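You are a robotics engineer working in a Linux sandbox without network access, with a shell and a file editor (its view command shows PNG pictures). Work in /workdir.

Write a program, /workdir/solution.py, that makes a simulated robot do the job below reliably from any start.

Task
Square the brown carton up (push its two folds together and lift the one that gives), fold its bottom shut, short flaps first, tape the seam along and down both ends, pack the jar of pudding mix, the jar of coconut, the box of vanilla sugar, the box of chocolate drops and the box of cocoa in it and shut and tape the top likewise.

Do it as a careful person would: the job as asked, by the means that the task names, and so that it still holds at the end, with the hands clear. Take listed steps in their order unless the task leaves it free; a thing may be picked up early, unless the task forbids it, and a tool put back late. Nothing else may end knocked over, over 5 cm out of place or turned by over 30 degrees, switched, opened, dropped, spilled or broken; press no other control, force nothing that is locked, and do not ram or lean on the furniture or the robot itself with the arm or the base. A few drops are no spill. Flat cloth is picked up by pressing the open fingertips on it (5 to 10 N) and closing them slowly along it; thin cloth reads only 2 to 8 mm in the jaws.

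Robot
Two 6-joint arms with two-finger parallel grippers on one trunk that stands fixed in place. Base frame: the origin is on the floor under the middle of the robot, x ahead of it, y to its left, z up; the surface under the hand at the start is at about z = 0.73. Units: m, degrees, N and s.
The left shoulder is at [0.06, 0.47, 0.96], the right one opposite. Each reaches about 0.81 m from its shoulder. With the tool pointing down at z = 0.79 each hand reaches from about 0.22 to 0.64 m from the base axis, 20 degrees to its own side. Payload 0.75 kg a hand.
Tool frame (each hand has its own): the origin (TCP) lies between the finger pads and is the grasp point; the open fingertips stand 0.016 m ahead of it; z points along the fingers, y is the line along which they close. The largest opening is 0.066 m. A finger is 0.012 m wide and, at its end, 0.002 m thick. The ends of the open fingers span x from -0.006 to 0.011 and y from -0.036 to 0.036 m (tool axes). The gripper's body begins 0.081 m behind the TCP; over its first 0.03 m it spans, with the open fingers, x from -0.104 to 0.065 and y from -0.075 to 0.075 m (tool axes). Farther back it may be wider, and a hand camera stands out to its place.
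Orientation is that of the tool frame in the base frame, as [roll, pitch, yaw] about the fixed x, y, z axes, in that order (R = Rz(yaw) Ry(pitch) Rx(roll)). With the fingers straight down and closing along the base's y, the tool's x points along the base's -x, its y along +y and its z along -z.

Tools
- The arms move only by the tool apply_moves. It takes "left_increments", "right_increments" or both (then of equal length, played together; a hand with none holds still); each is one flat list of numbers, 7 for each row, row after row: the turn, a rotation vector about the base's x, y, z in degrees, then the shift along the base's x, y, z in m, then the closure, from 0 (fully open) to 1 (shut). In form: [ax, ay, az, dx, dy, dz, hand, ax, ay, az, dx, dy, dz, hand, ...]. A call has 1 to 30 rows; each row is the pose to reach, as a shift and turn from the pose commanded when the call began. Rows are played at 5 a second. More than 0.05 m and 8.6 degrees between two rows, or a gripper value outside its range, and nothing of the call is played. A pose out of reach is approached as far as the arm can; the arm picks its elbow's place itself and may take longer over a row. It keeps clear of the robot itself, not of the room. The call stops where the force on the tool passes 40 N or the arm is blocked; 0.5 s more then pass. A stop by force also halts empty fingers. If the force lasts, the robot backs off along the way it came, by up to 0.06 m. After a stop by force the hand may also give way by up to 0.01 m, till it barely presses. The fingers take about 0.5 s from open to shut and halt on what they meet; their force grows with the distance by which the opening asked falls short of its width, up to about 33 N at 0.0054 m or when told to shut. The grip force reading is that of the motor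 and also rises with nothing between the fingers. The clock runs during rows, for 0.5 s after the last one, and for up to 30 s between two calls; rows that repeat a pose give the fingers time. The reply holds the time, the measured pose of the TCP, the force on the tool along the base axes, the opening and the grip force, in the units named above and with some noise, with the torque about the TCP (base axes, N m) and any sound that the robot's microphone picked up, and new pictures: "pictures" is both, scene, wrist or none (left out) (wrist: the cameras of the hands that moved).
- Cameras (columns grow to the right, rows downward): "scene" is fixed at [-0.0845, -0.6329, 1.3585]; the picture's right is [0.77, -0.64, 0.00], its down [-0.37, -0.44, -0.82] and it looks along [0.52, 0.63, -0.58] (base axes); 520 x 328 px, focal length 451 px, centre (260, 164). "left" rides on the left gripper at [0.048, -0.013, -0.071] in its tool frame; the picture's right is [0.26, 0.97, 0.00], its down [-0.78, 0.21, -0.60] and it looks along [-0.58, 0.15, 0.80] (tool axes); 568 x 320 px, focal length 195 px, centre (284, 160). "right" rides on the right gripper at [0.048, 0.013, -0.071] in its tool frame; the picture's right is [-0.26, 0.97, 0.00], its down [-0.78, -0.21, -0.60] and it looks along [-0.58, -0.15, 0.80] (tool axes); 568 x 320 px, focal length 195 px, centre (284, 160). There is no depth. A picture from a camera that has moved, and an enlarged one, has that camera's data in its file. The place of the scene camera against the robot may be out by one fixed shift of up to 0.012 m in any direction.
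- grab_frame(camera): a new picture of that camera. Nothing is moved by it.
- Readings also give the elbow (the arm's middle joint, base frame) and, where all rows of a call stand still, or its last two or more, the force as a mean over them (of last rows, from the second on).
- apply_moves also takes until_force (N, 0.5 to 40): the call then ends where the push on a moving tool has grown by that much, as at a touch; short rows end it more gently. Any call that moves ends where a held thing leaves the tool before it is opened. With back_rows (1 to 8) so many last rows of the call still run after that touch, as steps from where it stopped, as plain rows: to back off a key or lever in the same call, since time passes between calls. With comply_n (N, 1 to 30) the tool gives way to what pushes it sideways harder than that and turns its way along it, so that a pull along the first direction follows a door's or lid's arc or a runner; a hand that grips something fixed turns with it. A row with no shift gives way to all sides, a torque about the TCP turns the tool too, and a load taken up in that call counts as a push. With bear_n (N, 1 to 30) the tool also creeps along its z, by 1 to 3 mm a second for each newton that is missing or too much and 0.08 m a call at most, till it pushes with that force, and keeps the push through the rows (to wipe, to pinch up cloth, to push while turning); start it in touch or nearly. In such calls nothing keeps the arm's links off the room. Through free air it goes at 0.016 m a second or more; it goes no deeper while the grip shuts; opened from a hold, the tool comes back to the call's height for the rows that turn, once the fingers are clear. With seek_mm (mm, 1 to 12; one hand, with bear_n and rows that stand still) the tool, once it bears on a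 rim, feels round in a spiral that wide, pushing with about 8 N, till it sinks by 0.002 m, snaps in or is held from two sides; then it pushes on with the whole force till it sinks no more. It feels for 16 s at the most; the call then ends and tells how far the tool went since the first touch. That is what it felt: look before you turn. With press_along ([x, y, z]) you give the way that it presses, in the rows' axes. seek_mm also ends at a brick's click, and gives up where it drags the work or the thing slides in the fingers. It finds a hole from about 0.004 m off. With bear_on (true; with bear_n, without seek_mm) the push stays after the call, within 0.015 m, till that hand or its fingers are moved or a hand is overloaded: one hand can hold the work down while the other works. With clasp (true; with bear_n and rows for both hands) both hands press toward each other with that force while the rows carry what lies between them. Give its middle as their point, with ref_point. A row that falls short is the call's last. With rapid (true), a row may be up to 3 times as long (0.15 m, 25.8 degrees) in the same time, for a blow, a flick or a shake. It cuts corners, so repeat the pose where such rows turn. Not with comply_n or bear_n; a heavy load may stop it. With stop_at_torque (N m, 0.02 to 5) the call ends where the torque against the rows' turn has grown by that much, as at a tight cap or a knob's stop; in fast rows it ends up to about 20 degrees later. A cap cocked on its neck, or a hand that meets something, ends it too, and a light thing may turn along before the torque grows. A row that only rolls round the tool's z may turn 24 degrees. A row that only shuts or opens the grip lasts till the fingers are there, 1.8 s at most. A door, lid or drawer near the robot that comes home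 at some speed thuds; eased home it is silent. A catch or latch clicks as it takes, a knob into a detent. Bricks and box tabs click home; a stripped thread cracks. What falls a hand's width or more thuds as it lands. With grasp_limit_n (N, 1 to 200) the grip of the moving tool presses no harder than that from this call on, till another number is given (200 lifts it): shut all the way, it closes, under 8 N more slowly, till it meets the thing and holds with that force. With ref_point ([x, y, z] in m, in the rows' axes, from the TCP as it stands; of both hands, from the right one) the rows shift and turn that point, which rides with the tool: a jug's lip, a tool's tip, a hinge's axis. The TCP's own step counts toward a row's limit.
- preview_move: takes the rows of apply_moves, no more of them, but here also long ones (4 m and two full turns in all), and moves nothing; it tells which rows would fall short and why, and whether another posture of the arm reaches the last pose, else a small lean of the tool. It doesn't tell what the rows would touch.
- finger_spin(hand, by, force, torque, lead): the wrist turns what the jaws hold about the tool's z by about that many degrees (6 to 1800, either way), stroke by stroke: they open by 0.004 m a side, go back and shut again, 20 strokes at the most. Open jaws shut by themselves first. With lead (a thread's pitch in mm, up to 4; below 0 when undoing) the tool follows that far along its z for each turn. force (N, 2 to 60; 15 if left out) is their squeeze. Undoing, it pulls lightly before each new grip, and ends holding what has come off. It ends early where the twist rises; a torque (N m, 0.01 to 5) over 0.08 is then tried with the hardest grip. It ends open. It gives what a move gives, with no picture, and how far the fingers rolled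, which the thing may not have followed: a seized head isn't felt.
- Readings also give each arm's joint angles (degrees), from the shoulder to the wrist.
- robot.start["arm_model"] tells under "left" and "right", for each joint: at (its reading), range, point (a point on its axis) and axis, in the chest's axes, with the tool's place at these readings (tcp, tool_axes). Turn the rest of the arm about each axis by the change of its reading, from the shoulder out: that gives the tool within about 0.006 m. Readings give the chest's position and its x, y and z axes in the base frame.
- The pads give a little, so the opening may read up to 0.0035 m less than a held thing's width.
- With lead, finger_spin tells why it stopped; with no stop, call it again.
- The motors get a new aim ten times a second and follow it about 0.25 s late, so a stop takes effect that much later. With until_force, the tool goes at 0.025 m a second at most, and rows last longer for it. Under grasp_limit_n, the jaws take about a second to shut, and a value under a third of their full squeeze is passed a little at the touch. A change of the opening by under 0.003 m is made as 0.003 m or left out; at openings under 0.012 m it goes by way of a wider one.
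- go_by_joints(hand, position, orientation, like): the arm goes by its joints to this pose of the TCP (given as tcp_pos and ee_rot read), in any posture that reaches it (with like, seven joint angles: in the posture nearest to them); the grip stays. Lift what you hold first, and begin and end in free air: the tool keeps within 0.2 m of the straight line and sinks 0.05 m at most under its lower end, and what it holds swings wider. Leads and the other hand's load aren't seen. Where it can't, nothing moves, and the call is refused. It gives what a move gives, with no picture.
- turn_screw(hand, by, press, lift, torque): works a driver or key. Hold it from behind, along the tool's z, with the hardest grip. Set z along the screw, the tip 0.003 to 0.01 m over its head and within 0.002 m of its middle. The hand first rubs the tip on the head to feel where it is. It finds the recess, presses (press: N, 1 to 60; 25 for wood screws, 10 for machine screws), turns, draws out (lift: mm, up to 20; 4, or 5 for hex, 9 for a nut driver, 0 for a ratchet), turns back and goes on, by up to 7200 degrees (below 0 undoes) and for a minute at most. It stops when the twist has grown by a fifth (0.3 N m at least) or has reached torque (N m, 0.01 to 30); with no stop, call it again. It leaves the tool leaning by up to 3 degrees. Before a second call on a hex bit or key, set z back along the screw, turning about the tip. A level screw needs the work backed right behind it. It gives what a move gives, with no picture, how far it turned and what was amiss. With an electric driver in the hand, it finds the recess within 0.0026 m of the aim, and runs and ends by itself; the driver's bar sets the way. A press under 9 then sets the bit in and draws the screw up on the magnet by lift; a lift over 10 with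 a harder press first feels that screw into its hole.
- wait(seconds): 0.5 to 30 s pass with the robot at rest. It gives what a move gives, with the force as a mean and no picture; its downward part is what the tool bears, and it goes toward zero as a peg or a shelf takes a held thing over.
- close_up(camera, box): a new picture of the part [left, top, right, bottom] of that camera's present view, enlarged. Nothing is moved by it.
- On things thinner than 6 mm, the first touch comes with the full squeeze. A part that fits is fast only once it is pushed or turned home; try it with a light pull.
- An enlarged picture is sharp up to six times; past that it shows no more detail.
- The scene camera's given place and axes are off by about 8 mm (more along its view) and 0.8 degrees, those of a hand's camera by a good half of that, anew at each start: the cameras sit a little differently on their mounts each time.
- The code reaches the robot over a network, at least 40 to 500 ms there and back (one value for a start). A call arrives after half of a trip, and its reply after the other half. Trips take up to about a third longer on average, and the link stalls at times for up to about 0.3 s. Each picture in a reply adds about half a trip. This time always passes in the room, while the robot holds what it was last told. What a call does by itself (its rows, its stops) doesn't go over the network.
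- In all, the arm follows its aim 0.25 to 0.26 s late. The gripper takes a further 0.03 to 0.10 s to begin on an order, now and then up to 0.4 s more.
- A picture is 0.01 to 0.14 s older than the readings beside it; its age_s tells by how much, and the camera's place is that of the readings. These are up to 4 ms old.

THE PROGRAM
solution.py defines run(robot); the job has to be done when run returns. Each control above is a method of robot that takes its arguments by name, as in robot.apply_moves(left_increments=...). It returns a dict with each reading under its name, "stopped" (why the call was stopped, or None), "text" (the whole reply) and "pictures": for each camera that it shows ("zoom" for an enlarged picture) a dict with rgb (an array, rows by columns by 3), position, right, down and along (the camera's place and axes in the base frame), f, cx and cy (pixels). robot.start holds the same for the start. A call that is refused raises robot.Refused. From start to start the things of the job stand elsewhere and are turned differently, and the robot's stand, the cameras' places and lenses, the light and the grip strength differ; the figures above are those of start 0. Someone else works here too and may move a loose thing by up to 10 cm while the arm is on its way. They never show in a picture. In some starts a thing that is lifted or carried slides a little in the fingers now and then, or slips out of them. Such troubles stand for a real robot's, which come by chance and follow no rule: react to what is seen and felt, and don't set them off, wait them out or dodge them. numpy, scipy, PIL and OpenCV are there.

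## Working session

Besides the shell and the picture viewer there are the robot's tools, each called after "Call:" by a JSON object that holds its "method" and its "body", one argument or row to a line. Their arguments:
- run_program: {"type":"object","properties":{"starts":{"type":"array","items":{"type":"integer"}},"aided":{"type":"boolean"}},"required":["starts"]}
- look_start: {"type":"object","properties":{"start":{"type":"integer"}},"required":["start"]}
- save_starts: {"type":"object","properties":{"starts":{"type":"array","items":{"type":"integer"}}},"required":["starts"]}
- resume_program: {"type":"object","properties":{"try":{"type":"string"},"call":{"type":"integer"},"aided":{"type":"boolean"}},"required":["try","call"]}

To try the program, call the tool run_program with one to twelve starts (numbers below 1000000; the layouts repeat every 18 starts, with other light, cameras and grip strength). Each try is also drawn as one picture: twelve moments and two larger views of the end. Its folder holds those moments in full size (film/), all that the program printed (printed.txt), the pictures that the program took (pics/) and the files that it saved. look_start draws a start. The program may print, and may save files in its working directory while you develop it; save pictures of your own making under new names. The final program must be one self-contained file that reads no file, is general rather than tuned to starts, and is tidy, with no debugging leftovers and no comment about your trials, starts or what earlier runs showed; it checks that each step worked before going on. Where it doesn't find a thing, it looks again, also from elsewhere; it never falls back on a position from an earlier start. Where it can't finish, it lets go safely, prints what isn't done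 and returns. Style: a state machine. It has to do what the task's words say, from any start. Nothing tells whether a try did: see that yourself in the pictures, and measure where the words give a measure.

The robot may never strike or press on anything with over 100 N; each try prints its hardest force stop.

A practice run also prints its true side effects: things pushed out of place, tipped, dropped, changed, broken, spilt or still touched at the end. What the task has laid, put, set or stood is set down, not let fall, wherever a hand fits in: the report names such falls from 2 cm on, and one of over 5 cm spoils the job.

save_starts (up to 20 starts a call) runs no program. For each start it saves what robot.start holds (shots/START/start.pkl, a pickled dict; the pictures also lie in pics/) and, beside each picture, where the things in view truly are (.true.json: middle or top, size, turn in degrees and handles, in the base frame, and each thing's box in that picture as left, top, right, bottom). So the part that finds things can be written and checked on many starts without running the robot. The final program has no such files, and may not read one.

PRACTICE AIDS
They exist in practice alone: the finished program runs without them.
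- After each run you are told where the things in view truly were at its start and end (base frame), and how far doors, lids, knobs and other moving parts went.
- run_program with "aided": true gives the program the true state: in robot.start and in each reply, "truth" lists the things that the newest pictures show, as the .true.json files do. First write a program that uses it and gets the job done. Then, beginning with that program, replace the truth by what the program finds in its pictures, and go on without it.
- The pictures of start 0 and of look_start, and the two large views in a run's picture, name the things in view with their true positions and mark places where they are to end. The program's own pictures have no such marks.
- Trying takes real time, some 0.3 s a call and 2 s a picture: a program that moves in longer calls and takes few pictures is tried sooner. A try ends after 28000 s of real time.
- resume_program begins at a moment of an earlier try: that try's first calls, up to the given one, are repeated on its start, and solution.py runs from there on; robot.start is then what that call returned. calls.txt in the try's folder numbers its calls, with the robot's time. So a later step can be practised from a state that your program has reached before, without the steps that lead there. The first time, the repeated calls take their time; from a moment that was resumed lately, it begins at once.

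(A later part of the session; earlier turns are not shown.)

```bash
cd /workdir; cat col.py nav.py st.py
```

```text
from kin import *
Z=np.array([0,0,1.])
def _hand(op):
    s=[]
    for zz in np.arange(0.012,-0.08,-0.008):
        w=0.002+(0.016-zz)*0.28
        for sg in (-1,1): s.append([0.002,sg*(op/2+w/2),zz,max(w/2,0.006+0.06*(0.016-zz))])
    for y in np.linspace(-0.058,0.058,7):
        for x in (-0.01,0.01): s.append([x,y,-0.096,0.019])
    for x,zz in ((-0.05,-0.115),(-0.068,-0.105),(-0.087,-0.105),(-0.08,-0.125)):
        for y in (-0.008,0.008): s.append([x,y,zz,0.02])
    for y in (-0.013,0.013): s+=[[0.05,y,-0.078,0.017],[0.04,y,-0.098,0.02]]
    for zz in (-0.13,-0.16,-0.2): s.append([0,0,zz,0.04])
    return np.array(s)
def hand(p,R,op=0.):
    s=_hand(op); return np.c_[p+s[:,:3]@R.T,s[:,3]]
def arm(h,q,op=0.):
    p,R,e,w=fk(h,q,True); t=np.linspace(0,1,8)[:,None]
    return np.vstack([hand(p,R,op),np.c_[w+(e-w)*t,np.full(8,0.038)],np.c_[SH[h]+(e-SH[h])*t,np.full(8,0.04)]])
def gap(a,b): return (np.linalg.norm(a[:,None,:3]-b[None,:,:3],axis=2)-a[:,None,3]-b[None,:,3]).min()
def boxgap(a,c,G,half):
    d=np.abs((a[:,:3]-c)@G)-half
    return (np.linalg.norm(np.maximum(d,0),axis=1)+np.minimum(d.max(1),0)-a[:,3]).min()
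GP=np.array([-0.047,-0.0176,-0.005]); GR=Ry(-53)@DOWN@Rz(180); ROL=np.array([0.141,-0.050,0])
def gunspheres():
    s=[[x,-0.0176,0,0.016] for x in np.linspace(-0.14,-0.03,8)]
    for zz in (-0.014,0.014):
        s+=[[0.033+0.038*cs(a),0.01+0.038*sn(a),zz,0.016] for a in range(0,360,30)]
        s+=[[0.141,-0.05,zz,0.0125],[0.12,-0.037,zz,0.013],[0.1,-0.025,zz,0.014],[0.13,-0.025,zz,0.008]]
    return np.array(s)
GS=gunspheres()
def gunpose(roller,T,pitch):
    x=-T*cs(pitch)-Z*sn(pitch); y=-T*sn(pitch)+Z*cs(pitch); G=np.column_stack([x,y,np.cross(x,y)])
    return roller+G@(GP-ROL),G@GR
def gun(p,R):
    G=R@GR.T; return np.c_[p+(GS[:,:3]-GP)@G.T,GS[:,3]]
def tool(az,el,roll):
    """pointing along azimuth az, el below the horizontal; roll 0: camera underneath (DOWN tilted forward)"""
    return Rz(az)@Ry(el-90)@DOWN@Rz(roll)
def prong(S,al,H,sg,ai,li,hi,rho,w,psi=10,el=45):
    """sg=+1: hand at the +t end; one fingertip at (ai,li,hi) on the short flap, the other outside the long flap"""
    t=np.array([cs(al),sn(al),0]); n=np.array([-sn(al),cs(al),0]); A=-sg*t; Lat=sg*n
    o=S+sg*t*0.111-Lat*0.0767+Z*H; P=o+A*ai+Lat*li+Z*(0.002+hi)
    R=tool(np.degrees(np.arctan2(A[1],A[0]))-psi,el,rho); d=R[:,1]; O=P+d*w-o-Z*0.002
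    return (P+d*w/2-R@[0.002,0,0.016],R,1-w/0.066),(O@A,O@Lat,O[2],np.degrees(np.arctan2(O@Lat,O[2])+np.arcsin(0.004/np.hypot(O@Lat,O[2]))),np.hypot(O@Lat,O[2]))
from rig import *
from col import *
import time,os
TABLE=0.73
FIXED=[(np.array([0.5,0,0.5]),np.eye(3),np.array([1,2,0.225])),(np.array([0.0,0,0.6]),np.eye(3),np.array([0.15,1,0.23]))]
def box(c,yaw,half): return (np.array(c,float),Rz(yaw),np.array(half,float))
class Nav(Rig):
    def __init__(s,robot):
        Rig.__init__(s,robot); s.world={}; s.gun=False; s.keep={}; s.t0=time.time()
        for h in SG: s.arm[h].grip=float(np.clip(1-s.last[h+'_opening']/0.066,0,1)) if s.last[h+'_grasp_force']<5 else 1.
        f='/workdir/ck/%.1f_%.4f.pkl'%(s.last['clock'],s.last['right_tcp_pos'][0])
        if os.path.exists(f): s.arm,s.world,s.gun,s.keep=pickle.load(open(f,'rb')); print('checkpoint')
    def save(s): pickle.dump((s.arm,s.world,s.gun,s.keep),open('/workdir/ck/%.1f_%.4f.pkl'%(s.last['clock'],s.last['right_tcp_pos'][0]),'wb'))
    def body(s,h,q):
        A=arm(h,q,0.066*(1-s.arm[h].grip))[:-6]
        return np.vstack([A,gun(*fk(h,q))]) if s.gun and h==R_ else A
    def room(s,h,q,other):
        A=s.body(h,q)
        return min(gap(A[::2],other[::2])-0.01,*[boxgap(A,*o) for o in FIXED+list(s.world.values())])
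    def plan(s,h,q0,q1,want=0.03):
        o=R_ if h==L else L; other=s.body(o,s.arm[o].q); rng=np.random.default_rng(0)
        r0,r1=s.room(h,q0,other),s.room(h,q1,other); p0,p1=fk(h,q0)[0],fk(h,q1)[0]
        if min(r0,r1)<0: print('TIGHT',h,round(r0,3),round(r1,3))
        def free(a,c):
            n=int(np.abs((c-a)/[4,4,4,8,8,10]).max())+1
            for k in rng.permutation(n):
                q=a+(c-a)*(k+0.5)/n; p=fk(h,q)[0]
                need=min(want,r0-0.003+0.2*np.linalg.norm(p-p0),r1-0.003+0.2*np.linalg.norm(p-p1))
                if s.room(h,q,other)<need: return False
            return True
        if free(q0,q1): return [q1]
        C=[]
        for i in range(400):
            d=rng.normal(size=6)*[15,15,20,20,20,20]*(0.5+i/300)+[0,-12,0,0,0,0]; k=rng.uniform(0.1,0.9)
            via=[q0+(q1-q0)*k+d] if i%2 else [q0+d*0.7+(q1-q0)*0.1,q1+d*0.7-(q1-q0)*0.1]
            P=[q0,*via,q1]
            if min(margin(q) for q in via)>5 and min(q[4] for q in via)>10: C.append((sum(np.abs((a-c)*[2,2,2,1,1,1]).max() for a,c in zip(P,P[1:])),i,P))
        for _,i,P in sorted(C):
            if all(free(a,c) for a,c in zip(P,P[1:])): return P[1:]
        raise RuntimeError('no way')
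    def travel(s,h,p,R,g=None,q=None,**kw):
        a=s.arm[h]
        if g is not None: a.grip=g
        if q is None: q=ik(h,p,R,flip=0)
        if margin(q)<2: print('TRAVEL MARGIN',h,q)
        return s.swing({h:s.plan(h,a.q,q)},speed=1.3,**kw)
    def anchor(s,h):
        a=s.arm[h]; s.jump(h,a.p,a.R); a.bias=-SAG.copy()
from rig import *
z=Z; TABLE=0.73
def low(p,R,op):  # the tip of the finger on the -y side at p
    return (p-R@[0.002,-op/2,0.016],R,1-op/0.066)
def model(th):
    d=np.array([0,-cs(th),sn(th)]); n=np.array([0,sn(th),cs(th)]); h=np.array([0,0,0.0035]); V=np.array([0,0.11,0])
    return {'front':(h/2,-Z,0.0505),'back':(h*1.5+0.15*d,Z,0.0505),'left':(h+V+0.075*d+0.00175*n,n,0.047),'right':(h-V+0.075*d-0.00175*n,-n,0.047)}
TH=[2.]
def true_pose(r):
    T={t['name'][13:]:t for t in r['truth'] if t['name'].startswith('brown carton ') and 'now' in t}
    for k in ('left wall','right wall','back wall'):
        if k in T: TH[0]=180-T[k]['now'] if k=='back wall' else T[k]['now']
    M=model(TH[0]); A=[]; B=[]; U=np.array([1.,0,0])
    for k,t in T.items():
        w=k.split(); c,n,e=M[w[0]]
        if w[1]=='wall': A.append(c); B.append(t['centre']); continue
        sg=1 if w[1]=='top' else -1
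        A+=[c+sg*e*U,c+sg*(e+0.0375*cs(t['now']))*U-n*0.0375*sn(t['now'])]; B+=[t['pivot'],t['centre']]
    A=np.array(A); B=np.array(B); G=Rot.align_vectors(B-B.mean(0),A-A.mean(0))[0].as_matrix()
    return B.mean(0)-G@A.mean(0),G
def fr(b):
    C,G=true_pose(b.look('scene')); C[2]=TABLE; return C,Rz(np.degrees(np.arctan2(G[1,0],G[0,0])))
def rep(b,tag,cam='scene'):
    r=b.look(cam); b.save()
    try: C,G=true_pose(r); M=C+G@(model(TH[0])['front'][0]+model(TH[0])['back'][0])/2; s=f'mid {M.round(3)} u {G[:,0].round(2)} v {G[:,1].round(2)}'
    except Exception: s=''
    print(tag,angs(r),'|',s,'FL',b.force(L).round(),'FR',b.force(R_).round(),b.err(L)[:3].round(),b.err(R_)[:3].round())
def up(b,h,d): return {h:(b.arm[h].p+z*d,None)}
def drag(b,C1,yaw):
    C,G=fr(b); G1=Rz(yaw); o=np.array([0,-0.11,0.])
    b.jump(R_,C+G@o+z*0.12,G@DOWN)
    b.go({R_:(C+G@o+z*0.04,G@DOWN,0)},{R_:(C+G@o+z*0.015,None),'step':0.008},{R_:(C1+G1@o+z*0.015,G1@DOWN),'step':0.012},{R_:(C1+G1@o+z*0.12,None)})
def pry(b):
    C,G=fr(b); u,v,_=G.T; P=lambda a,c,h: C+G@[a,c,h]; V=0.02
    RL=frame(u*sn(30)-v*sn(15)-z*0.83,u); RR=frame(v*cs(52)-z*sn(52),v)
    b.jump(L,*tip(P(-0.14,V,0.1),RL)[:2]); b.jump(R_,*tip(P(-0.112,-0.275,0.08),RR)[:2])
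    b.go({L:tip(P(-0.14,V,0.015),RL)},{L:tip(P(-0.14,V,-0.003),RL),'step':0.005})
    zl=b.pose(L)[0][2]; dz=zl-tip(P(0,0,0),RL)[0][2]; print('dz',dz)
    b.go({L:tip(P(-0.137,V,dz+0.009),RL)},{L:tip(P(-0.133,V,dz+0.0055),RL)},step=0.004); print('over',b.pose(L)[0][2]-zl)
    b.go({L:tip(P(-0.121,V,dz+0.0055),RL)},step=0.004); print('push',b.pose(L)[0][2]-zl)
    b.go({L:tip(P(-0.123,V,dz-0.011),RL)},step=0.004); print('pin',b.pose(L)[0][2]-zl)
    C,G=fr(b); u,v,_=G.T
    b.go({R_:tip(P(-0.112,-0.275,0.015),RR)},{R_:tip(P(-0.112,-0.275,0.0),RR),'step':0.005},{R_:tip(P(-0.112,-0.25,0.001),RR),'step':0.005}); rep(b,'under')
    arc=lambda th,bias=0.018: {R_:tip(P(-0.110,-0.11-0.15*cs(th)+bias,0.15*sn(th)-0.008),RR)}
    b.go(arc(10),arc(20),arc(30),step=0.006); rep(b,30)
    b.go(arc(40),step=0.006); rep(b,40)
    b.go(arc(50),step=0.006); rep(b,50)
    b.go(arc(40,0.01),arc(30,0.0),arc(25,-0.02),{R_:tip(P(-0.11,-0.28,0.12),RR)},step=0.01); rep(b,'back')
    b.go({L:tip(P(-0.14,V,0.012),RL)},{L:tip(P(-0.16,V,0.06),RL)},{L:tip(P(-0.16,V+0.05,0.16),RL)},step=0.012); rep(b,'free')
def square(b,legs):
    C,G=fr(b); u,v,_=G.T; P=lambda a,c,h: C+G@[a,c,h]
    hl=lambda el: frame(-v*cs(el)-z*sn(el),v)
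    RL=hl(52); RR=frame(v*cs(72)-z*sn(72),v)
    b.jump(L,*tip(P(0,0.13,0.12),RL)[:2]); b.jump(R_,*low(P(0,-0.28,0.12),RR,0.066)[:2])
    def right(th):
        top=0.007+0.15*sn(th); s=0.02
        y=-0.11-0.15*cs(th)-0.0035*sn(th)+s/np.tan(np.radians(max(th,72)))
        return low(P(0,y+np.interp(th,[15,30,90,110],[0.005,0.012,0.006,0.003]),top-s+np.interp(th,[60,90],[0.0,-0.012])),RR,0.066)
    def left(th):
        k=np.interp(th,[92,100],[0,1])
        return tip(P(0,0.111+0.05*k,-0.003+0.02*k),RL)
    a=legs[0]
    b.go({L:tip(P(0,0.125,0.0),RL),R_:low(P(0,-0.272,0.15*sn(a)-0.013),RR,0.066)},step=0.015)
    b.go({L:left(a),R_:right(a)},step=0.006); rep(b,'set')
    for a,e in zip(legs,legs[1:]):
        b.go(*[{L:left(t),R_:right(t)} for t in np.linspace(a,e,int(abs(e-a)/3)+1)[1:]]); rep(b,e)
    b.go({L:tip(P(0,0.17,0.1),RL),R_:(b.arm[R_].p-v*0.02+z*0.04,None)},{R_:(b.arm[R_].p-v*0.08+z*0.08,None)}); rep(b,'free')
def overbend(b,th0,th1,hold):
    C,G=fr(b); u,v,_=G.T; P=lambda a,c,h: C+G@[a,c,h]
    RR=frame(v*cs(72)-z*sn(72),v)
    def right(th,dz):
        top=0.007+0.15*sn(th); s=0.02
        y=-0.11-0.15*cs(th)-0.0035*sn(th)+s/np.tan(np.radians(max(th,72)))
        return {R_:low(P(0,y,top-s+dz),RR,0.066)}
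    b.go(right(th0-4,0.03)); b.go(right(th0-2,0),right(th0,-0.012),*[right(t,-0.014) for t in np.arange(th0+2,th1+1,3)],step=0.008); rep(b,th1)
    if hold: b.r.wait(seconds=hold); rep(b,'held')
    b.go(*[right(t,-0.005) for t in np.arange(th1,85,-4)],right(80,0.01),right(78,0.04)); rep(b,'free')
def stand(b,S,yaw):
    C,G=fr(b); u,v,_=G.T; P=lambda a,c,h: C+G@[a,c,h]
    vm=-0.15*cs(TH[0]); R0=frame(u,-z); p0=P(-0.10,vm,0.1555)
    q=ik(R_,p0-u*0.06,R0,flip=0); print(q)
    b.go(up(b,R_,0.1)); b.jump(R_,p0-u*0.06+z*0.06,R0,q=ik(R_,p0-u*0.06+z*0.06,R0,q))
    b.go({R_:(p0-u*0.06,R0,0.3)},{R_:(p0,R0),'step':0.015},fine=1); b.go({R_:(None,None,1),'rows':3}); print('open',b.last['right_opening'])
    y0=np.degrees(np.arctan2(u[1],u[0])); p1=S+Rz(yaw)@[0.077,0,0]; keys=[]
    for a in np.arange(5,91,5):
        k=a/90; p=p0+(p1-p0)*k; p[2]=TABLE+0.2255*sn(a)+0.1555*cs(a)+0.015
        keys.append({R_:(p,Rz((yaw-y0)*k)@rotv(v*a)@R0)})
    b.go(*keys[:9]); rep(b,'half'); b.go(*keys[9:]); rep(b,'hang')
    b.go(up(b,R_,-0.017),step=0.005); rep(b,'down'); b.go({R_:(None,None,0.4),'rows':3},up(b,R_,0.06)); rep(b,'stood')
def seat(b):
    """centre on the table and axes (x along the seam) of the standing carton"""
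    C,G=true_pose(b.look('scene')); M=C+G@(model(TH[0])['front'][0]+model(TH[0])['back'][0])/2
    a=np.degrees(np.arctan2(G[1,1],G[0,1])); a=a%180
    return np.array([M[0],M[1],TABLE]),Rz(a)
def shorts(b,legs,H=0.1725):
    S,G=seat(b); t=G[:,0]; side={L:1,R_:-1}
    def pose(h,f,r=0.052):
        e=side[h]*t; d=-e*sn(f)+z*cs(f); n=e*cs(f)+z*sn(f)
        el=np.interp(f,[0,90,135],[45,55,62])
        return tip(S+e*0.11+z*H+d*r+n*0.005,frame(-e*cs(el)-z*sn(el),e*side[h]))
    for h in side:
        p,R,g=pose(h,-25); b.jump(h,p+z*0.06,R)
    b.go({h:pose(h,-25) for h in side}); a=-25
    for e,hold in legs:
        b.go(*[{h:pose(h,f) for h in side} for f in np.linspace(a,e,int(abs(e-a)/8)+2)[1:]]); a=e
        if hold: b.r.wait(seconds=hold)
        rep(b,e)
from nav import *
def stamp(b,tag): print('TIME',tag,'sim',b.last['clock'],'real',round(time.time()-b.t0))
def standing(b,S,al,top=0.252): b.world['carton']=box([S[0],S[1],TABLE+top/2],al,[0.115,0.08,top/2])
def yaw_of(G): return np.degrees(np.arctan2(G[1,0],G[0,0]))
def twist(b,S1,al1,H=0.176):
    S,G=seat(b); al=yaw_of(G); standing(b,S,al)
    g=lambda S,al,h: (S+Rz(al)@[0,0.077,H+0.055+h],Rz(al)@DOWN)
    b.travel(R_,*g(S,al,0.05),0.3); b.go({R_:g(S,al,0)},fine=1); b.go({R_:(None,None,1),'rows':3})
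    b.go({R_:g(S,al,0.005)},*[{R_:g(S+(S1-S)*k,al+(al1-al)*k,0.006)} for k in (0.25,0.5,0.75,1)],{R_:g(S1,al1,-0.002)},step=0.015)
    b.go({R_:(None,None,0.4),'rows':3},{R_:g(S1,al1,0.06)}); standing(b,S1,al1); rep(b,'twisted')
def longs(b,legs,H=0.176):
    S,G=seat(b); al=yaw_of(G); t,n,_=G.T; side={L:-1,R_:1}; standing(b,S,al,H+0.076)
    RT={L:tool(al+120,45,0),R_:tool(al-90,50,0)}
    def pose(h,f,r=0.052):
        e=side[h]*n; d=-e*sn(f)+z*cs(f); m=e*cs(f)+z*sn(f)
        return tip(S+e*0.077+z*H+d*r+m*np.interp(f,[0,90],[0.005,-0.004]),RT[h])
    for h in side: b.travel(h,*pose(h,-30))
    b.trim(list(side)); rep(b,'there'); a=-30
    for e,hold in legs:
        b.go(*[{h:pose(h,f) for h in side} for f in np.linspace(a,e,int(abs(e-a)/8)+2)[1:]]); a=e
        if hold: b.r.wait(seconds=hold)
        rep(b,e)
def prongs(b,H=0.1728,hold=6):
    S,G=seat(b); al=yaw_of(G); side={L:1,R_:-1}; standing(b,S,al,H+0.079)
    K=lambda *a: {h:prong(S,al,H,sg,*a)[0] for h,sg in side.items()}
    for h,w in K(-0.035,0.018,0.075,25,0.066).items(): b.travel(h,*w)
    b.go(K(0.025,0.026,0.022,25,0.066),step=0.015,fine=1); rep(b,'astride')
    b.go(K(0.03,0.028,-0.006,35,0.066),step=0.008); rep(b,'shorts')
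    b.go(K(0.03,0.04,-0.006,48,0.066),K(0.03,0.052,-0.006,54,0.066),step=0.006); rep(b,30)
    b.go(K(0.03,0.062,-0.004,58,0.06),K(0.025,0.066,0,62,0.055),step=0.006); rep(b,55)
    b.go(K(-0.014,0.072,-0.008,70,0.066),step=0.008); rep(b,'out')
    b.go(K(-0.014,0.078,-0.03,70,0.066),K(-0.014,0.08,-0.048,70,0.066),step=0.008); rep(b,'down')
    b.r.wait(seconds=hold)
    b.go(K(-0.02,0.07,0.0,70,0.066),K(-0.06,0.05,0.06,60,0.066)); rep(b,'free')
def hold(b,S,al,H,x=0.085):
    t=Rz(al)[:,0]; R=tool(al+180,42,0); P=lambda h,w: tip(S+t*x+z*(H+h),R,1-w/0.066)
    b.travel(L,*P(0.075,0.066)); b.go({L:P(0.045,0.066)},fine=1)
    b.go({L:P(0.025,0.06)},{L:P(0.01,0.04)},{L:P(-0.008,0.028)},step=0.006); rep(b,'held')
def getgun(b):
    b.travel(R_,[0.42,-0.55,0.95],DOWN,0); g=thing(b.look('right'),'red tape gun'); print(g)
    G=Rz(g['yaw']); p=np.array(g['centre'])+G@GP; b.home=(p,G)
    for dy in (0,4,-4,8,-8):
        R=Rz(dy)@G@Ry(6)@GR; qs=[ik(R_,p+z*h,R,flip=0) for h in (0,0.05,0.1)]
        if max(abs(q[3]) for q in qs)<166 and np.ptp([q[3] for q in qs])<90: break
    print(dy,qs); b.world['gun']=box(g['centre'],g['yaw'],[0.16,0.065,0.03])
    b.travel(R_,p+z*0.07,R,0.2); b.go({R_:(p+z*0.03,R)},fine=1); b.go({R_:(p,R)},step=0.01,fine=1); print(b.err(R_))
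    b.go({R_:(None,None,1),'rows':3}); b.go(up(b,R_,0.1),step=0.012,pictures='wrist'); b.gun=True; del b.world['gun']
    print('gun',b.last['right_opening'],thing(b.last,'red tape gun'),b.pose(R_)[0])
def spread(b,H=0.1728):
    S,G=seat(b); al=yaw_of(G); t,n,_=G.T; standing(b,S,al,H+0.079)
    RR=Rz(al-90)@DOWN; RL=tool(al+145,46,-28); RY=tool(al-90,50,0)
    W=lambda h,w,y=0.021: tip(S+n*y+z*(H+h),RR,1-w/0.066)
    def at(e,f,r,x,soft):
        d=-e*sn(f)+z*cs(f); m=e*cs(f)+z*sn(f)
        return S+t*x+e*0.077+z*(H+0.003)+d*r+m*0.004+np.interp(f,[0,25],[0,1])*(-e*cs(f)*soft-z*sn(f)*0.01)
    X=lambda f,w=0.066,dn=0,r=0.047: low(at(-n,f,r,0.035,0.024)+n*dn,RL,w)
    Y=lambda f,dn=0: tip(at(n,f,0.058,0.02,0.008)+n*dn,RY)
    b.travel(R_,*W(0.09,0.04,0.004)); b.travel(L,*X(-25))
    b.go({R_:W(0.03,0.04,0.004)},fine=1); b.go({R_:W(0.0,0.04,0.004)},{R_:W(0.0,0.04)},step=0.01); b.go({R_:W(0.0,0.066)}); b.go({R_:W(-0.021,0.066)},step=0.006); rep(b,'down')
    b.go(*[{L:X(f,r=0.057)} for f in (-16,-8,0,8,16,24,32,40,48,56,64,72,78)]); rep(b,78)
    b.r.wait(seconds=4)
    b.go(*[{L:X(f,r=0.057)} for f in (64,50)],{L:X(38,r=0.057),R_:W(-0.012,0.066)},{L:X(26),R_:W(-0.008,0.066)},{L:X(12)}); rep(b,12)
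    b.go({R_:W(-0.005,0.04)},{R_:W(0.11,0.04,0.004)}); rep(b,'out')
    b.travel(R_,*Y(-30)); b.go({R_:Y(-10)},{R_:Y(2),L:X(22)},step=0.01); rep(b,'there')
    b.go(*[{L:X(f),R_:Y(8)} for f in (30,40,50,60)]); rep(b,60)
    b.go(*[{L:X(f),R_:Y(np.interp(f,[70,95],[8,-2]))} for f in (70,80,90,100)],{L:X(100,0.056)}); rep(b,100); print(b.last['left_opening'])
    b.go(*[{R_:Y(f),L:X(100,0.056,np.interp(f,[0,20],[0,0.014]))} for f in (4,10,16,24,32)]); rep(b,32)
    b.go(*[{R_:Y(f),L:X(100,0.056,0.014*cs(f))} for f in (40,48,56,64)]); rep(b,64)
    b.go(*[{R_:Y(f),L:X(100,0.056,0.014*cs(f))} for f in (72,80,90,95)]); rep(b,95)
    b.r.wait(seconds=8)
    b.go({L:X(100,0.066)},{L:X(80),R_:Y(80)},{L:X(65),R_:Y(65)},{L:X(50),R_:Y(50)},{L:X(30),R_:Y(30)},step=0.012); b.go({h:(b.arm[h].p+z*0.07,None) for h in SG}); rep(b,'free')
def tapes(b,tag,cam='scene'):
    rep(b,tag,cam); r=b.last
    print('    ',[t for t in r['truth'] if 'tape' in t['name']])
def heard(r): return ''.join(l[6:] for l in r['text'].split('\n') if l.startswith('heard'))
class Taper:
    def __init__(s,b,S,al,H,side=0.):
        s.b=b; s.G=Rz(al); s.o=S+z*H+s.G[:,1]*side; s.off=np.zeros(3)
    def at(s):
        p,R=s.b.pose(R_); Gg=R@GR.T; return (p+Gg@(ROL-GP)-s.o)@s.G
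    def to(s,a,h,pitch,press=(0,0),learn=(1,1,1),step=0.008,tag='',rows=1):
        b=s.b; want=np.array([a,0,h]); b.arm[R_].point=GR.T@(ROL-GP); q0=b.arm[R_].q
        r=b.go({R_:(*gunpose(s.o+s.G@(want+s.off),s.G[:,0],pitch),1,s.G@[press[0],0,press[1]]),'rows':rows},step=step,turn=3); m=s.at()
        s.off+=0.6*(want-m)*learn; q=q6(r,R_)
        print('  ',tag,'want',(want*1000).round(),'at',(m*1000).round(),'off',(s.off*1000).round(),'p',pitch,'Tq',round(np.array(r['right_torque'])@s.G[:,1],2),'dq',(q-ik(R_,*b.arm[R_].sent,q)).round(1)[3:],'op',b.last['right_opening'],heard(r))
        return m
```

```bash
cd /workdir; cat vis.py fit.py t12.py t13.py t15.py t16.py; cat solution.py; cat out.sh zm.py mont.py
```

```text
import numpy as np, json, cv2
from PIL import Image, ImageDraw
def load(path):
    path=path.replace('.png','')
    c=json.load(open(path+'.json')); c['rgb']=np.array(Image.open(path+'.png').convert('RGB'))
    for k in ('position','right','down','along'): c[k]=np.array(c[k],float)
    return c
def proj(c,P):
    d=np.asarray(P,float)-c['position']; z=d@c['along']
    return np.stack([c['cx']+c['f']*(d@c['right'])/z,c['cy']+c['f']*(d@c['down'])/z],-1)
def ray(c,u,v): 
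    d=c['along']+c['right']*(u-c['cx'])/c['f']+c['down']*(v-c['cy'])/c['f']; return d/np.linalg.norm(d)
def hit(c,u,v,z):
    d=ray(c,u,v); return c['position']+d*(z-c['position'][2])/d[2]
def ortho(c,o,ex,ey,xr,yr,res=0.0005,grid=0.01,gain=1.0):
    xs=np.arange(xr[0],xr[1],res); ys=np.arange(yr[1],yr[0],-res)
    X,Y=np.meshgrid(xs,ys); P=np.asarray(o)+X[...,None]*np.asarray(ex)+Y[...,None]*np.asarray(ey)
    uv=proj(c,P).astype(np.float32)-0.5
    im=cv2.remap(c['rgb'],uv[...,0],uv[...,1],cv2.INTER_CUBIC)
    im=Image.fromarray(np.clip(im*gain,0,255).astype(np.uint8)); d=ImageDraw.Draw(im,'RGBA')
    if grid:
        for x in np.arange(np.ceil(xr[0]/grid),xr[1]/grid)*grid:
            u=(x-xr[0])/res; m=round(x/grid)%5==0; d.line([u,0,u,im.height],fill=(0,255,255,110 if m else 40))
            if m: d.text((u+2,2),'%.0f'%(x*1000),fill=(255,255,0))
        for y in np.arange(np.ceil(yr[0]/grid),yr[1]/grid)*grid:
            v=(yr[1]-y)/res; m=round(y/grid)%5==0; d.line([0,v,im.width,v],fill=(0,255,255,110 if m else 40))
            if m: d.text((2,v+2),'%.0f'%(y*1000),fill=(255,255,0))
    return im
import cv2
from kin import *
from scipy.ndimage import map_coordinates
CUBE=np.array([[a,b,c] for a in(0,1) for b in(0,1) for c in(0,1)],float)
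CARD=0.0035
def slab(o,a,b,c): return o+CUBE@np.array([a,b,c])
def carton(th,flaps):
    """flat-frame panels: u along the folds, v across, z up; flaps[(wall,end)] in degrees"""
    U=np.array([1.,0,0]); V=np.array([0,1.,0]); Z=np.array([0,0,1.]); d=-V*cs(th)+Z*sn(th); n=V*sn(th)+Z*cs(th); h=Z*CARD
    walls={'front':(h-0.11*V,0.22*V,-Z,0.0505),'back':(h-0.11*V+0.15*d,0.22*V,Z,0.0505),'left':(h+0.11*V,0.15*d,n,0.047),'right':(h-0.11*V,0.15*d,-n,0.047)}
    parts=[]
    for k,(o,w,out,e) in walls.items():
        parts.append(slab(o-U*e,U*2*e,w,out*CARD)); g=unit(w)*0.002
        for sg in(-1,1):
            f=flaps.get((k,sg),0); parts.append(slab(o+U*e*sg+g,0.075*(U*sg*cs(f)-out*sn(f)),w-2*g,CARD*(out*cs(f)+U*sg*sn(f))))
    return np.array(parts)
def soft(x,lo,hi,w): return np.clip(np.minimum(x-lo,hi-x)/w+0.5,0,1)
class View:
    def __init__(s,cam,pic,opening=0.066):
        s.cam=cam; s.rgb=pic['rgb'].astype(np.float32); s.p=np.array(pic['position']); s.A=np.array([pic['right'],pic['down'],pic['along']]); s.f=pic['f']; s.c=np.array([pic['cx'],pic['cy']])
        s.blind=np.zeros(s.rgb.shape[:2],np.uint8)
        if cam!='scene':
            k=opening/0.066
            for shut,wide in(([(290,113),(190,140),(110,115),(20,230),(20,330),(290,330)],[(234,95),(130,92),(0,85),(-50,230),(-50,330),(145,330)]),([(284,113),(385,175),(440,175),(540,230),(540,330),(284,330)],[(335,128),(480,185),(540,200),(620,230),(620,330),(350,330)])):
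                P=np.array(shut)*(1-k)+np.array(wide)*k
                if cam=='right': P[:,0]=568-P[:,0]
                cv2.fillPoly(s.blind,[P.astype(np.int32)],1)
            s.blind=cv2.dilate(s.blind,np.ones((7,7),np.uint8))
        f=cv2.GaussianBlur(s.rgb,(0,0),0.7)+4; l=np.log(f); s.l1=l[...,0]-l[...,1]; s.l2=l[...,1]-l[...,2]; s.v=f.max(2)
        grey=(np.abs(s.l1)<0.2)&(np.abs(s.l2)<0.2)&(s.v>70)&(s.v<245)&(s.blind==0)
        s.white=np.array([np.median(s.l1[grey]),np.median(s.l2[grey])]) if grey.sum()>500 else np.zeros(2)
        s.l1=s.l1-s.white[0]; s.l2=s.l2-s.white[1]
        s.brown=soft(s.l1+s.l2,0.36,1.35,0.2)*soft(s.l1/np.maximum(s.l1+s.l2,0.1),0.2,0.62,0.1)
    def project(s,P,pose=None):
        p,A=pose or (s.p,s.A); d=(P-p)@A.T
        return d[...,:2]/np.maximum(d[...,2:],1e-3)*s.f+s.c-0.5,d[...,2]
def sample(img,uv): return map_coordinates(img,[uv[...,1],uv[...,0]],order=1,mode='nearest')
def edges(view,pose,parts,score,reach,gap=5):
    uv,depth=view.project(parts,pose); H,W=view.blind.shape; mask=np.zeros((H,W),np.uint8); out=[]; n=parts.shape[1]
    for i in np.flatnonzero(depth.min(1)>0.02):
        k=cv2.convexHull(uv[i].astype(np.float32),returnPoints=False).ravel(); cv2.fillConvexPoly(mask,np.round(uv[i][k]*16).astype(np.int32),1,shift=4); mid=uv[i].mean(0)
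        for a,b in zip(k,np.roll(k,-1)):
            e=uv[i,b]-uv[i,a]; l=np.hypot(*e); m=int(min(l,600)/gap+0.5)
            if m:
                nr=np.array([e[1],-e[0]])/l; nr*=np.sign(nr@(uv[i,a]-mid))
                out.append(np.c_[np.tile([i*n+a,i*n+b,*nr],(m,1)),(np.arange(m)+0.5)/m])
    if not out: return None
    E=np.vstack(out); a,b,nr,t=E[:,0].astype(int),E[:,1].astype(int),E[:,2:4],E[:,4:]; V=parts.reshape(-1,3); at=view.project(V[a]*(1-t)+V[b]*t,pose)[0]
    ok=((at>2)&(at<[W-3,H-3])).all(1)&(sample(mask,at+nr*2)==0)&(sample(mask,at+nr*5)==0)&(sample(view.blind,at)==0)
    a,b,nr,t,at=a[ok],b[ok],nr[ok],t[ok],at[ok]
    if not len(a): return None
    k=np.arange(-reach-4,reach+4.1); line=at[:,None]+nr[:,None]*k[:,None]; m=sample(score,line); c=np.cumsum(m,1)
    step=((c[:,3:-5]-c[:,:-8])-(c[:,7:-1]-c[:,4:-4]))/3; kk=k[4:-4]
    bad=(sample(view.blind,line)>0)|(line<1).any(2)|(line>[W-2,H-2]).any(2); step[bad[:,4:-4]|bad[:,1:-7]|bad[:,7:-1]]=0
    j=np.argmax(step*(1-0.3*(kk/reach)**2),1); found=step[np.arange(len(j)),j]>0.4
    line=at[:,None]+nr[:,None]*(kk[j][:,None]+np.arange(-2.5,2.6))[...,None]; warm=sample(view.rgb[...,0]-view.rgb[...,2],line)
    g=np.maximum(-np.diff(sample(score,line),axis=1),0)+1e-6; d=kk[j]+(g*np.arange(-2,2.1)).sum(1)/g.sum(1)
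    return dict(a=a[found],b=b[found],t=t[found],n=nr[found],to=(at+nr*d[:,None])[found],seen=len(a))
def solve(views,model,x,sigma,reaches,score='brown',x0=None,gap=5):
    """model(x) -> (parts, [pose of each view]); sigma: prior spread of x about x0"""
    x=np.array(x,float); x0=x.copy() if x0 is None else x0; sigma=np.array(sigma,float)
    for reach in reaches:
        parts,poses=model(x); found=[edges(v,p,parts,getattr(v,score),reach,gap) for v,p in zip(views,poses)]
        def residual(x):
            parts,poses=model(x); V=parts.reshape(-1,3)
            return np.concatenate([((v.project(V[e['a']]*(1-e['t'])+V[e['b']]*e['t'],p)[0]-e['to'])*e['n']).sum(1) for v,p,e in zip(views,poses,found) if e]+[[]])
        r=residual(x)
        if not len(r): return x,0,None,found
        J=np.array([(residual(x+d*0.01)-r)/0.01 for d in np.diag(sigma)]).T; dx=np.zeros(len(x)); scale=max(0.7,reach/6)
        for _ in range(6):
            w=1/(1+((r+J@dx)/scale)**2)/(3*scale)**2; N=J.T@(J*w[:,None])+np.eye(len(x))
            dx=np.linalg.solve(N,-J.T@(w*r)-(x-x0)/sigma)
        x=x+dx*sigma; r=r+J@dx
    return x,(np.abs(r)<1.5).sum()/sum(e['seen'] for e in found if e),np.linalg.inv(N)*np.outer(sigma,sigma),found
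def draw(view,pose,parts,e=None):
    im=np.clip(view.rgb*1.2,0,255).astype(np.uint8); uv,d=view.project(parts,pose)
    for i in np.flatnonzero(d.min(1)>0.02): cv2.polylines(im,[np.round(cv2.convexHull(uv[i].astype(np.float32))*16).astype(np.int32)],True,(0,255,255),1,cv2.LINE_AA,4)
    if e:
        for p in e['to']: im[int(p[1]+0.5),int(p[0]+0.5)]=(255,0,255)
    return im
import pickle,time,sys,copy
from fit import *
from PIL import Image
def corrected(v,x):
    p,R=chain(v.cam,v.q+x[:6])[:2]; pn,Rn=v.nom
    return p+R@(CAM[v.cam]+x[6:9]), AX[v.cam]@rotv(x[9:12]).T@R.T
np.set_printoptions(precision=1)
A=[]; AX={}; acc={L:[] for L in SG}; accp={L:[] for L in SG}
for s in (2,5,7,8,10,13,14,16):
    C,G,log,truth=pickle.load(open(f'runs/065_start{s}/cal.pkl','rb')); parts=C+carton(2,{})@G.T
    for h in SG:
        V=[]; W=[]; ops=[]
        for e in log:
            if e[0]!=h: continue
            v=View(h,e[4],e[3]); v.q=np.array([e[2][0],e[2][1],*e[2][3:]]); v.nom=fk(h,v.q); V.append(v); acc[h].append(v.A@v.nom[1]); accp[h].append((v.p-v.nom[0])@v.nom[1])
            if e[3]>0.06: W.append(v.rgb.mean(2)); ops.append(e[3])
        g=np.mean(W,0); f=copy.copy(V[0]); f.blind=np.ones_like(f.blind); f.blind[70:200,150:420]=0
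        fg=np.percentile(g[100:200,150:420],20); bg=np.median(g[90:170,250:320]); f.dark=np.clip((bg-g)/(bg-fg)*1.6-0.4,0,1)
        A.append(dict(s=s,h=h,V=V,parts=parts,f=f,op=np.mean(ops),x=np.zeros(12)))
for h in SG:
    U,_,Vt=np.linalg.svd(np.mean(acc[h],0)); AX[h]=U@Vt; CAM[h]=np.mean(accp[h],0); print(h,AX[h].round(4).tolist(),CAM[h].round(5).tolist(),np.std(acc[h],0).max())
def fingers(g,op):
    x0,a,t,b,c,y0=g[:6]/1000
    return np.array([[[x0+sx*w,sg*(op/2+y0+k*th),z] for z,w,th in((0.016,a,t),(-0.024,b,c)) for sx in(-1,1) for k in(0,1)] for sg in(-1,1)])
SIG=np.array([1,0.5,0.5,2.5,2,2]+[0.004]*3+[0.45]*3); g=np.array([0.5,5.5,1,10,12,0,0.]); GS=np.array([3,2,1,5,5,1,1.]); g0=g.copy()
for a in A: a['x']=solve(a['V'],lambda x:(a['parts'],[corrected(v,x) for v in a['V']]),np.zeros(12),SIG,[40,25,15,8,5],gap=10)[0]
fp=lambda a,x:(CAM[a['h']]+x[6:9],AX[a['h']]@rotv(x[9:12]).T)
for reach in (12,8,5,3,3,3):
    n=12*len(A)+len(g); N=np.zeros((n,n)); B=np.zeros(n); out=[]
    for i,a in enumerate(A):
        E=[edges(v,corrected(v,a['x']),a['parts'],v.brown,4,10) for v in a['V']]; ef=edges(a['f'],fp(a,a['x']),fingers(g,a['op']),a['f'].dark,reach,3)
        def res(y):
            x,gg=y[:12],y[12:]; one=lambda v,p,P,e:((v.project(P.reshape(-1,3)[e['a']]*(1-e['t'])+P.reshape(-1,3)[e['b']]*e['t'],p)[0]-e['to'])*e['n']).sum(1)
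            return np.concatenate([one(v,corrected(v,x),a['parts'],e)+gg[6] for v,e in zip(a['V'],E)]+[one(a['f'],fp(a,x),fingers(gg,a['op']),ef)])
        y=np.r_[a['x'],g]; sg=np.r_[SIG,GS]; r=res(y); J=np.array([(res(y+d*0.01)-r)/0.01 for d in np.diag(sg)]).T; m=len(ef['a'])
        sc=np.r_[np.full(len(r)-m,1.0),np.full(m,max(0.7,reach/4))]; w=1/(1+(r/sc)**2)/(3*sc)**2; k=np.r_[np.arange(12)+12*i,np.arange(n-len(g),n)]
        N[np.ix_(k,k)]+=J.T@(J*w[:,None]); B[k]-=J.T@(w*r); out.append((np.median(np.abs(r[:-m])),np.median(np.abs(r[-m:])),m,ef))
    sg=np.r_[np.tile(SIG,len(A)),GS]; y=np.r_[np.concatenate([a['x'] for a in A]),g]; dy=np.linalg.solve(N+np.eye(n),B-(y-np.r_[np.zeros(n-len(g)),g0])/sg)*sg; y+=dy
    for i,a in enumerate(A): a['x']=y[12*i:12*i+12]
    g=y[-len(g):]; print(reach,g.round(2).tolist())
for a,o in zip(A,out): print(a['s'],a['h'][0],a['x'][:6],a['x'][6:9]*1000,a['x'][9:],round(o[0],2),round(o[1],2),o[2],round(a['op'],4))
X=np.array([a['x'] for a in A])*([1]*6+[1000]*3+[1]*3); print('mean',X.mean(0),'sd',X.std(0)); print(np.corrcoef(X.T)[:9,:9])
ims=[]
for a,o in list(zip(A,out))[:8]:
    f=a['f']; f.rgb=np.repeat((1-f.dark)[...,None]*200,3,2); ims.append(cv2.resize(draw(f,fp(a,a['x']),fingers(g,a['op']),o[3])[70:200,150:420],None,fx=1.5,fy=1.5))
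Image.fromarray(np.vstack([np.hstack(ims[:4]),np.hstack(ims[4:])])).save('view/m.png')
pickle.dump({(a['s'],a['h']):a['x'] for a in A},open('calx.pkl','wb'))
import pickle,time,sys,copy
from fit import *
from PIL import Image
X=pickle.load(open('calx.pkl','rb'))
def corrected(v,x):
    p,R=chain(v.cam,v.q+x[:6])[:2]; pn,Rn=v.nom; Q=R@Rn.T
    return p+Q@(v.p-pn)+R@x[6:9], v.A@Rn@rotv(x[9:12]).T@R.T
GUN={2:(0.504,-0.481,10),5:(0.461,-0.517,8),7:(0.558,-0.69,13),8:(0.436,-0.532,-9),10:(0.426,-0.463,10),13:(0.446,-0.644,-1),14:(0.404,-0.681,10),16:(0.554,-0.537,3)}
im=np.zeros((700,1000,3),np.uint8); col={'carton':(200,120,40),'jar':(255,255,255),'vanilla':(255,255,0),'chocolate':(255,0,0),'cocoa':(0,255,0),'handle':(255,0,255),'roll':(0,160,255),'table':(120,120,120),'wood':(0,255,255)}
rng=np.random.default_rng(0); crops=[]
for s in GUN:
    C,G,log,truth=pickle.load(open(f'runs/065_start{s}/cal.pkl','rb')); S=[]; g=lambda n,a,b,z:np.c_[rng.uniform(-a,a,n),rng.uniform(-b,b,n),np.full(n,z)]
    S.append(('carton',C+(g(25,0.11,0.17,0.008)-[0,0.075,0])@G.T)); S.append(('table',C+(g(6,0.01,0.15,0)+[0.15,-0.075,0])@G.T)); S.append(('wood',g(10,0.1,0.03,0.73)+[0.5,0.56,0]))
    Gg=Rz(GUN[s][2]); o=np.array([*GUN[s][:2],0.759]); S.append(('handle',o+(g(12,0.05,0.006,0.012)+[-0.09,-0.0176,0])@Gg.T)); S.append(('roll',o+np.array([[0.033+0.045*cs(a),0.01+0.045*sn(a),0.024] for a in range(0,360,30)])@Gg.T))
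    for t in truth:
        for k in ('jar','vanilla','chocolate','cocoa'):
            if k in t['name']: S.append((k,t['centre']+g(10,t['size'][0]*0.3,t['size'][1]*0.3,t['size'][2]/2)@Rz(t['yaw']).T))
    for e in log[:-1]:
        v=View(e[0],e[4],e[3]); v.q=np.array([e[2][0],e[2][1],*e[2][3:]]); v.nom=fk(v.cam,v.q); pose=corrected(v,X[s,v.cam])
        for k,P in S:
            uv,d=v.project(P,pose); ok=(d>0.05)&(d<0.4)&((uv>3)&(uv<[564,316])).all(1)&(sample(v.blind,uv)==0)
            for a,b in zip(sample(v.l1,uv[ok]),sample(v.l2,uv[ok])): cv2.circle(im,(int(330+a*300),int(600-b*300)),1,col[k],-1)
            if k=='jar' and ok.all() and d.mean()<0.4:
                u,w=uv.mean(0).astype(int); c=cv2.getRectSubPix(e[4]['rgb'],(90,90),(float(u),float(w))); crops.append(c)
for a in np.arange(-1,2.1,0.5): cv2.line(im,(int(330+a*300),0),(int(330+a*300),700),(60,60,60)); cv2.line(im,(0,int(600-a*300)),(1000,int(600-a*300)),(60,60,60)); cv2.putText(im,str(a),(int(330+a*300),690),0,0.4,(255,255,255)); cv2.putText(im,str(a),(0,int(600-a*300)),0,0.4,(255,255,255))
crops=(crops[::max(1,len(crops)//42)]+[crops[0]*0]*42)[:42]; M=np.vstack([np.hstack(crops[i:i+6]) for i in range(0,42,6)]); M=np.vstack([M,np.zeros((70,540,3),np.uint8)])
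Image.fromarray(np.hstack([im,M])).save('view/m.png')
import pickle
from fit import *
from PIL import Image
X=pickle.load(open('calx.pkl','rb'))
def corrected(v,x):
    p,R=chain(v.cam,v.q+x[:6])[:2]; pn,Rn=v.nom; Q=R@Rn.T
    return p+Q@(v.p-pn)+R@x[6:9], v.A@Rn@rotv(x[9:12]).T@R.T
GUN={2:(0.504,-0.481,10),5:(0.461,-0.517,8),7:(0.558,-0.69,13),8:(0.436,-0.532,-9),10:(0.426,-0.463,10),13:(0.446,-0.644,-1),14:(0.404,-0.681,10),16:(0.554,-0.537,3)}
def cyl(c,r,z0,z1): return np.array([[c[0]+r*cs(a),c[1]+r*sn(a),z] for a in range(0,360,15) for z in(z0,z1)])
P=[slab(np.array([-0.1535,-0.0286,-0.014]),[0.1285,0,0],[0,0.022,0],[0,0,0.028]),cyl((0.033,0.01),0.053,-0.024,0.024),cyl((0.141,-0.05),0.0125,-0.024,0.024)]
C=[]
for s in GUN:
    _,_,log,truth=pickle.load(open(f'runs/065_start{s}/cal.pkl','rb')); Gg=Rz(GUN[s][2]); o=np.array([*GUN[s][:2],0.759])
    for e in log[:-1]:
        v=View(e[0],e[4],e[3]); v.q=np.array([e[2][0],e[2][1],*e[2][3:]]); v.nom=fk(v.cam,v.q); pose=corrected(v,X[s,v.cam])
        uv,d=v.project(o+np.vstack(P)@Gg.T,pose); ok=(d>0.05)&((uv>3)&(uv<[564,316])).all(1)&(sample(v.blind,uv)==0)
        if ok.mean()>0.85:
            m=(uv.min(0)+uv.max(0))/2; im=cv2.resize(np.clip(cv2.getRectSubPix(e[4]['rgb'],(180,110),tuple(map(float,m)))*1.5,0,255).astype(np.uint8),None,fx=3,fy=3,interpolation=cv2.INTER_CUBIC)
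            for p in P: cv2.polylines(im,[np.round(cv2.convexHull(((v.project(o+p@Gg.T,pose)[0]-m+[89.5,54.5]+0.5)*3-0.5).astype(np.float32))).astype(np.int32)],True,(0,255,255),1)
            C.append((np.ptp(uv,axis=0).prod(),len(C),im))
C=[c[2] for c in sorted(C)[::-1][:6]]; print(len(C))
Image.fromarray(np.vstack([np.hstack(C[:3]),np.hstack(C[3:])])).save('view/m.png')
from col import *
import itertools
def _hand(op):
    s=[]
    for zz in np.arange(0.012,-0.08,-0.008):
        w=min(0.002+(0.016-zz)*0.4,0.036)
        for sg in (-1,1): s.append([0.003,sg*(op/2+w/2),zz,max(w/2,0.005)])
    for y in np.linspace(-0.06,0.06,7):
        for x in (-0.012,0.012): s.append([x,y,-0.096,0.017])
    for x,zz in ((-0.05,-0.115),(-0.068,-0.105),(-0.087,-0.105),(-0.08,-0.125)):
        for y in (-0.008,0.008): s.append([x,y,zz,0.02])
    for y in (-0.013,0.013): s+=[[0.05,y,-0.078,0.017],[0.04,y,-0.098,0.02]]
    for zz in (-0.13,-0.16,-0.2): s.append([0,0,zz,0.04])
    return np.array(s)
def walls(fl,fs):
    B=[]
    for sg in(-1,1):
        for e,d,w,H,f in((np.array([0,sg,0.]),0.0767,0.11,0.103,fl),(np.array([sg,0,0.]),0.1117,0.075,0.0995,fs)):
            al=np.cross(e,Z); B.append((e*d+Z*H/2,np.column_stack([al,e,Z]),np.array([w,0.002,H/2])))
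            u=Z*cs(f)+e*sn(f); B.append((e*d+Z*H+u*0.0375,np.column_stack([al,np.cross(u,al),u]),np.array([w,0.002,0.0375])))
    return B
for fl,fs in((0,0),(15,0),(25,0),(35,0),(50,0)):
    B=walls(fl,fs); line=f'{fl} {fs}'
    for name,a,n,zt,op in(('low',0.044,-0.032,0.027,0.053),('jar',0.06,0.033,0.051,0.062),('cocoa',0,0.033,0.047,0.054)):
        H=_hand(op); res=[]
        for ph in (0,5,10,15,20):
            best=(-999,)
            for flip,ps in itertools.product((0,180),range(-30,31,5)):
                R=Rx(np.sign(n)*ph)@Ry(ps)@Rz(flip)@DOWN; p=np.array([a,n,zt])-R@[0.003,0,0.016]; A=np.c_[p+H[:,:3]@R.T,H[:,3]]
                best=max(best,(round(1000*min(boxgap(A,*b) for b in B)),-abs(ps),flip,ps))
            res.append(f'{ph}:{best[0]}({best[2]},{best[3]})')
        line+=f' | {name} '+' '.join(res)
    print(line)
import sys,time; sys.path.insert(0,'/workdir')
from st import *
from vis import proj
def run(robot):
    b=Nav(robot); T={t['name']:t for t in robot.start['truth']}
    t=T['brown carton inside']; G=Rz(t['yaw']+90); C=np.array([*t['top'][:2],TABLE])+0.045*G[:,0]; M=C-0.075*G[:,1]
    corners=np.array([M+G@[a*0.125,c*0.185,0] for a in(-1,1) for c in(-1,1)])
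    b.world['stuff']=box([0.5,0,0.73],0,[0.5,1,0.07]); b.world['leaf']=box([C[0]+0.4,-0.25,0.86],0,[0.2,0.4,0.14])
    park={L:([0.3,0.4,1.0],DOWN),R_:([0.3,-0.55,1.0],DOWN)}; rng=np.random.default_rng(1); log=[]
    for h,o in ((R_,L),(L,R_)):
        b.travel(o,*park[o]); other=b.body(o,b.arm[o].q); n=0
        for i in range(6000):
            base=np.degrees(np.arctan2(*(M-SH[h])[1::-1])); R=tool(base+rng.uniform(-60,60),rng.uniform(30,95),rng.uniform(-170,170) if i%2 else rng.uniform(-40,40))
            p=M+[rng.uniform(-0.15,0.15),rng.uniform(-0.2,0.25),rng.uniform(0.1,0.27)]; q=ik(h,p,R,flip=0)
            if margin(q)<8 or q[4]<15 or abs(q[3])>100: continue
            c0=robot.start['pictures'][h]; R0=rpy(robot.start[h+'_ee_rot']); c={**c0,'position':p+R@CAM[h],**{k:R@R0.T@c0[k] for k in('right','down','along')}}
            uv=proj(c,corners); m=proj(c,M)
            if ((corners-c['position'])@c['along']).min()<0.08 or not(150<m[0]<420 and 40<m[1]<130) or ((uv>0)&(uv<[568,320])).all(1).sum()<3: continue
            if b.room(h,q,other)<0.03: continue
            try: b.travel(h,p,R,g=float(n%3==2))
            except RuntimeError: continue
            r=b.look(h); log.append((h,{k:v for k,v in r.items() if k!='pictures'},b.last[h+'_joint angles'],b.last[h+'_opening'],r['pictures'][h],b.last[h+'_wrist_force'],b.last[h+'_torque'],b.arm[h].way.copy())); n+=1
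            if n==14: break
        print(h,n,b.last['clock'])
    b.travel(L,*park[L]); r=b.look('scene'); log.append(('scene',{k:v for k,v in r.items() if k!='pictures'},None,None,r['pictures']['scene']))
    pickle.dump((C,G,log,robot.start['truth']),open('cal.pkl','wb'))
cut -c1-${2:-220} $(ls -d /workdir/runs/* | tail -1)/printed.txt | tail -${1:-60}
import sys,glob
from PIL import Image
d=sorted(glob.glob('/workdir/runs/*'))[-1] if len(sys.argv)<3 else glob.glob('/workdir/runs/'+sys.argv[2]+'*')[0]
fs=sorted(glob.glob(d+'/pics/*'+sys.argv[1]+'.png'))[-12:]; print([f.split('/')[-1] for f in fs])
c=3 if len(fs)>4 else 2; w=1260//c; h=w*10//16
M=Image.new('RGB',(w*c,h*((len(fs)+c-1)//c)))
for i,f in enumerate(fs): M.paste(Image.open(f).convert('RGB').resize((w,h),Image.LANCZOS).point(lambda v:min(255,v*1.4)),(w*(i%c),h*(i//c)))
M.save('/workdir/view/m.png')
import sys
from PIL import Image, ImageDraw
def mont(paths,out,cols=2,scale=1.0,labels=None):
    ims=[Image.open(p).convert('RGB') for p in paths]
    ims=[i.resize((int(i.width*scale),int(i.height*scale)),Image.LANCZOS) for i in ims]
    w=max(i.width for i in ims);h=max(i.height for i in ims)
    rows=(len(ims)+cols-1)//cols
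    M=Image.new('RGB',(w*cols,h*rows))
    d=ImageDraw.Draw(M)
    for k,i in enumerate(ims):
        M.paste(i,((k%cols)*w,(k//cols)*h))
        d.text(((k%cols)*w+3,(k//cols)*h+3),labels[k] if labels else '/'.join(paths[k].split('/')[-3:]),fill=(255,255,0))
    M.save(out)
if __name__=='__main__':
    mont(sys.argv[4:],sys.argv[1],int(sys.argv[2]),float(sys.argv[3]))
```

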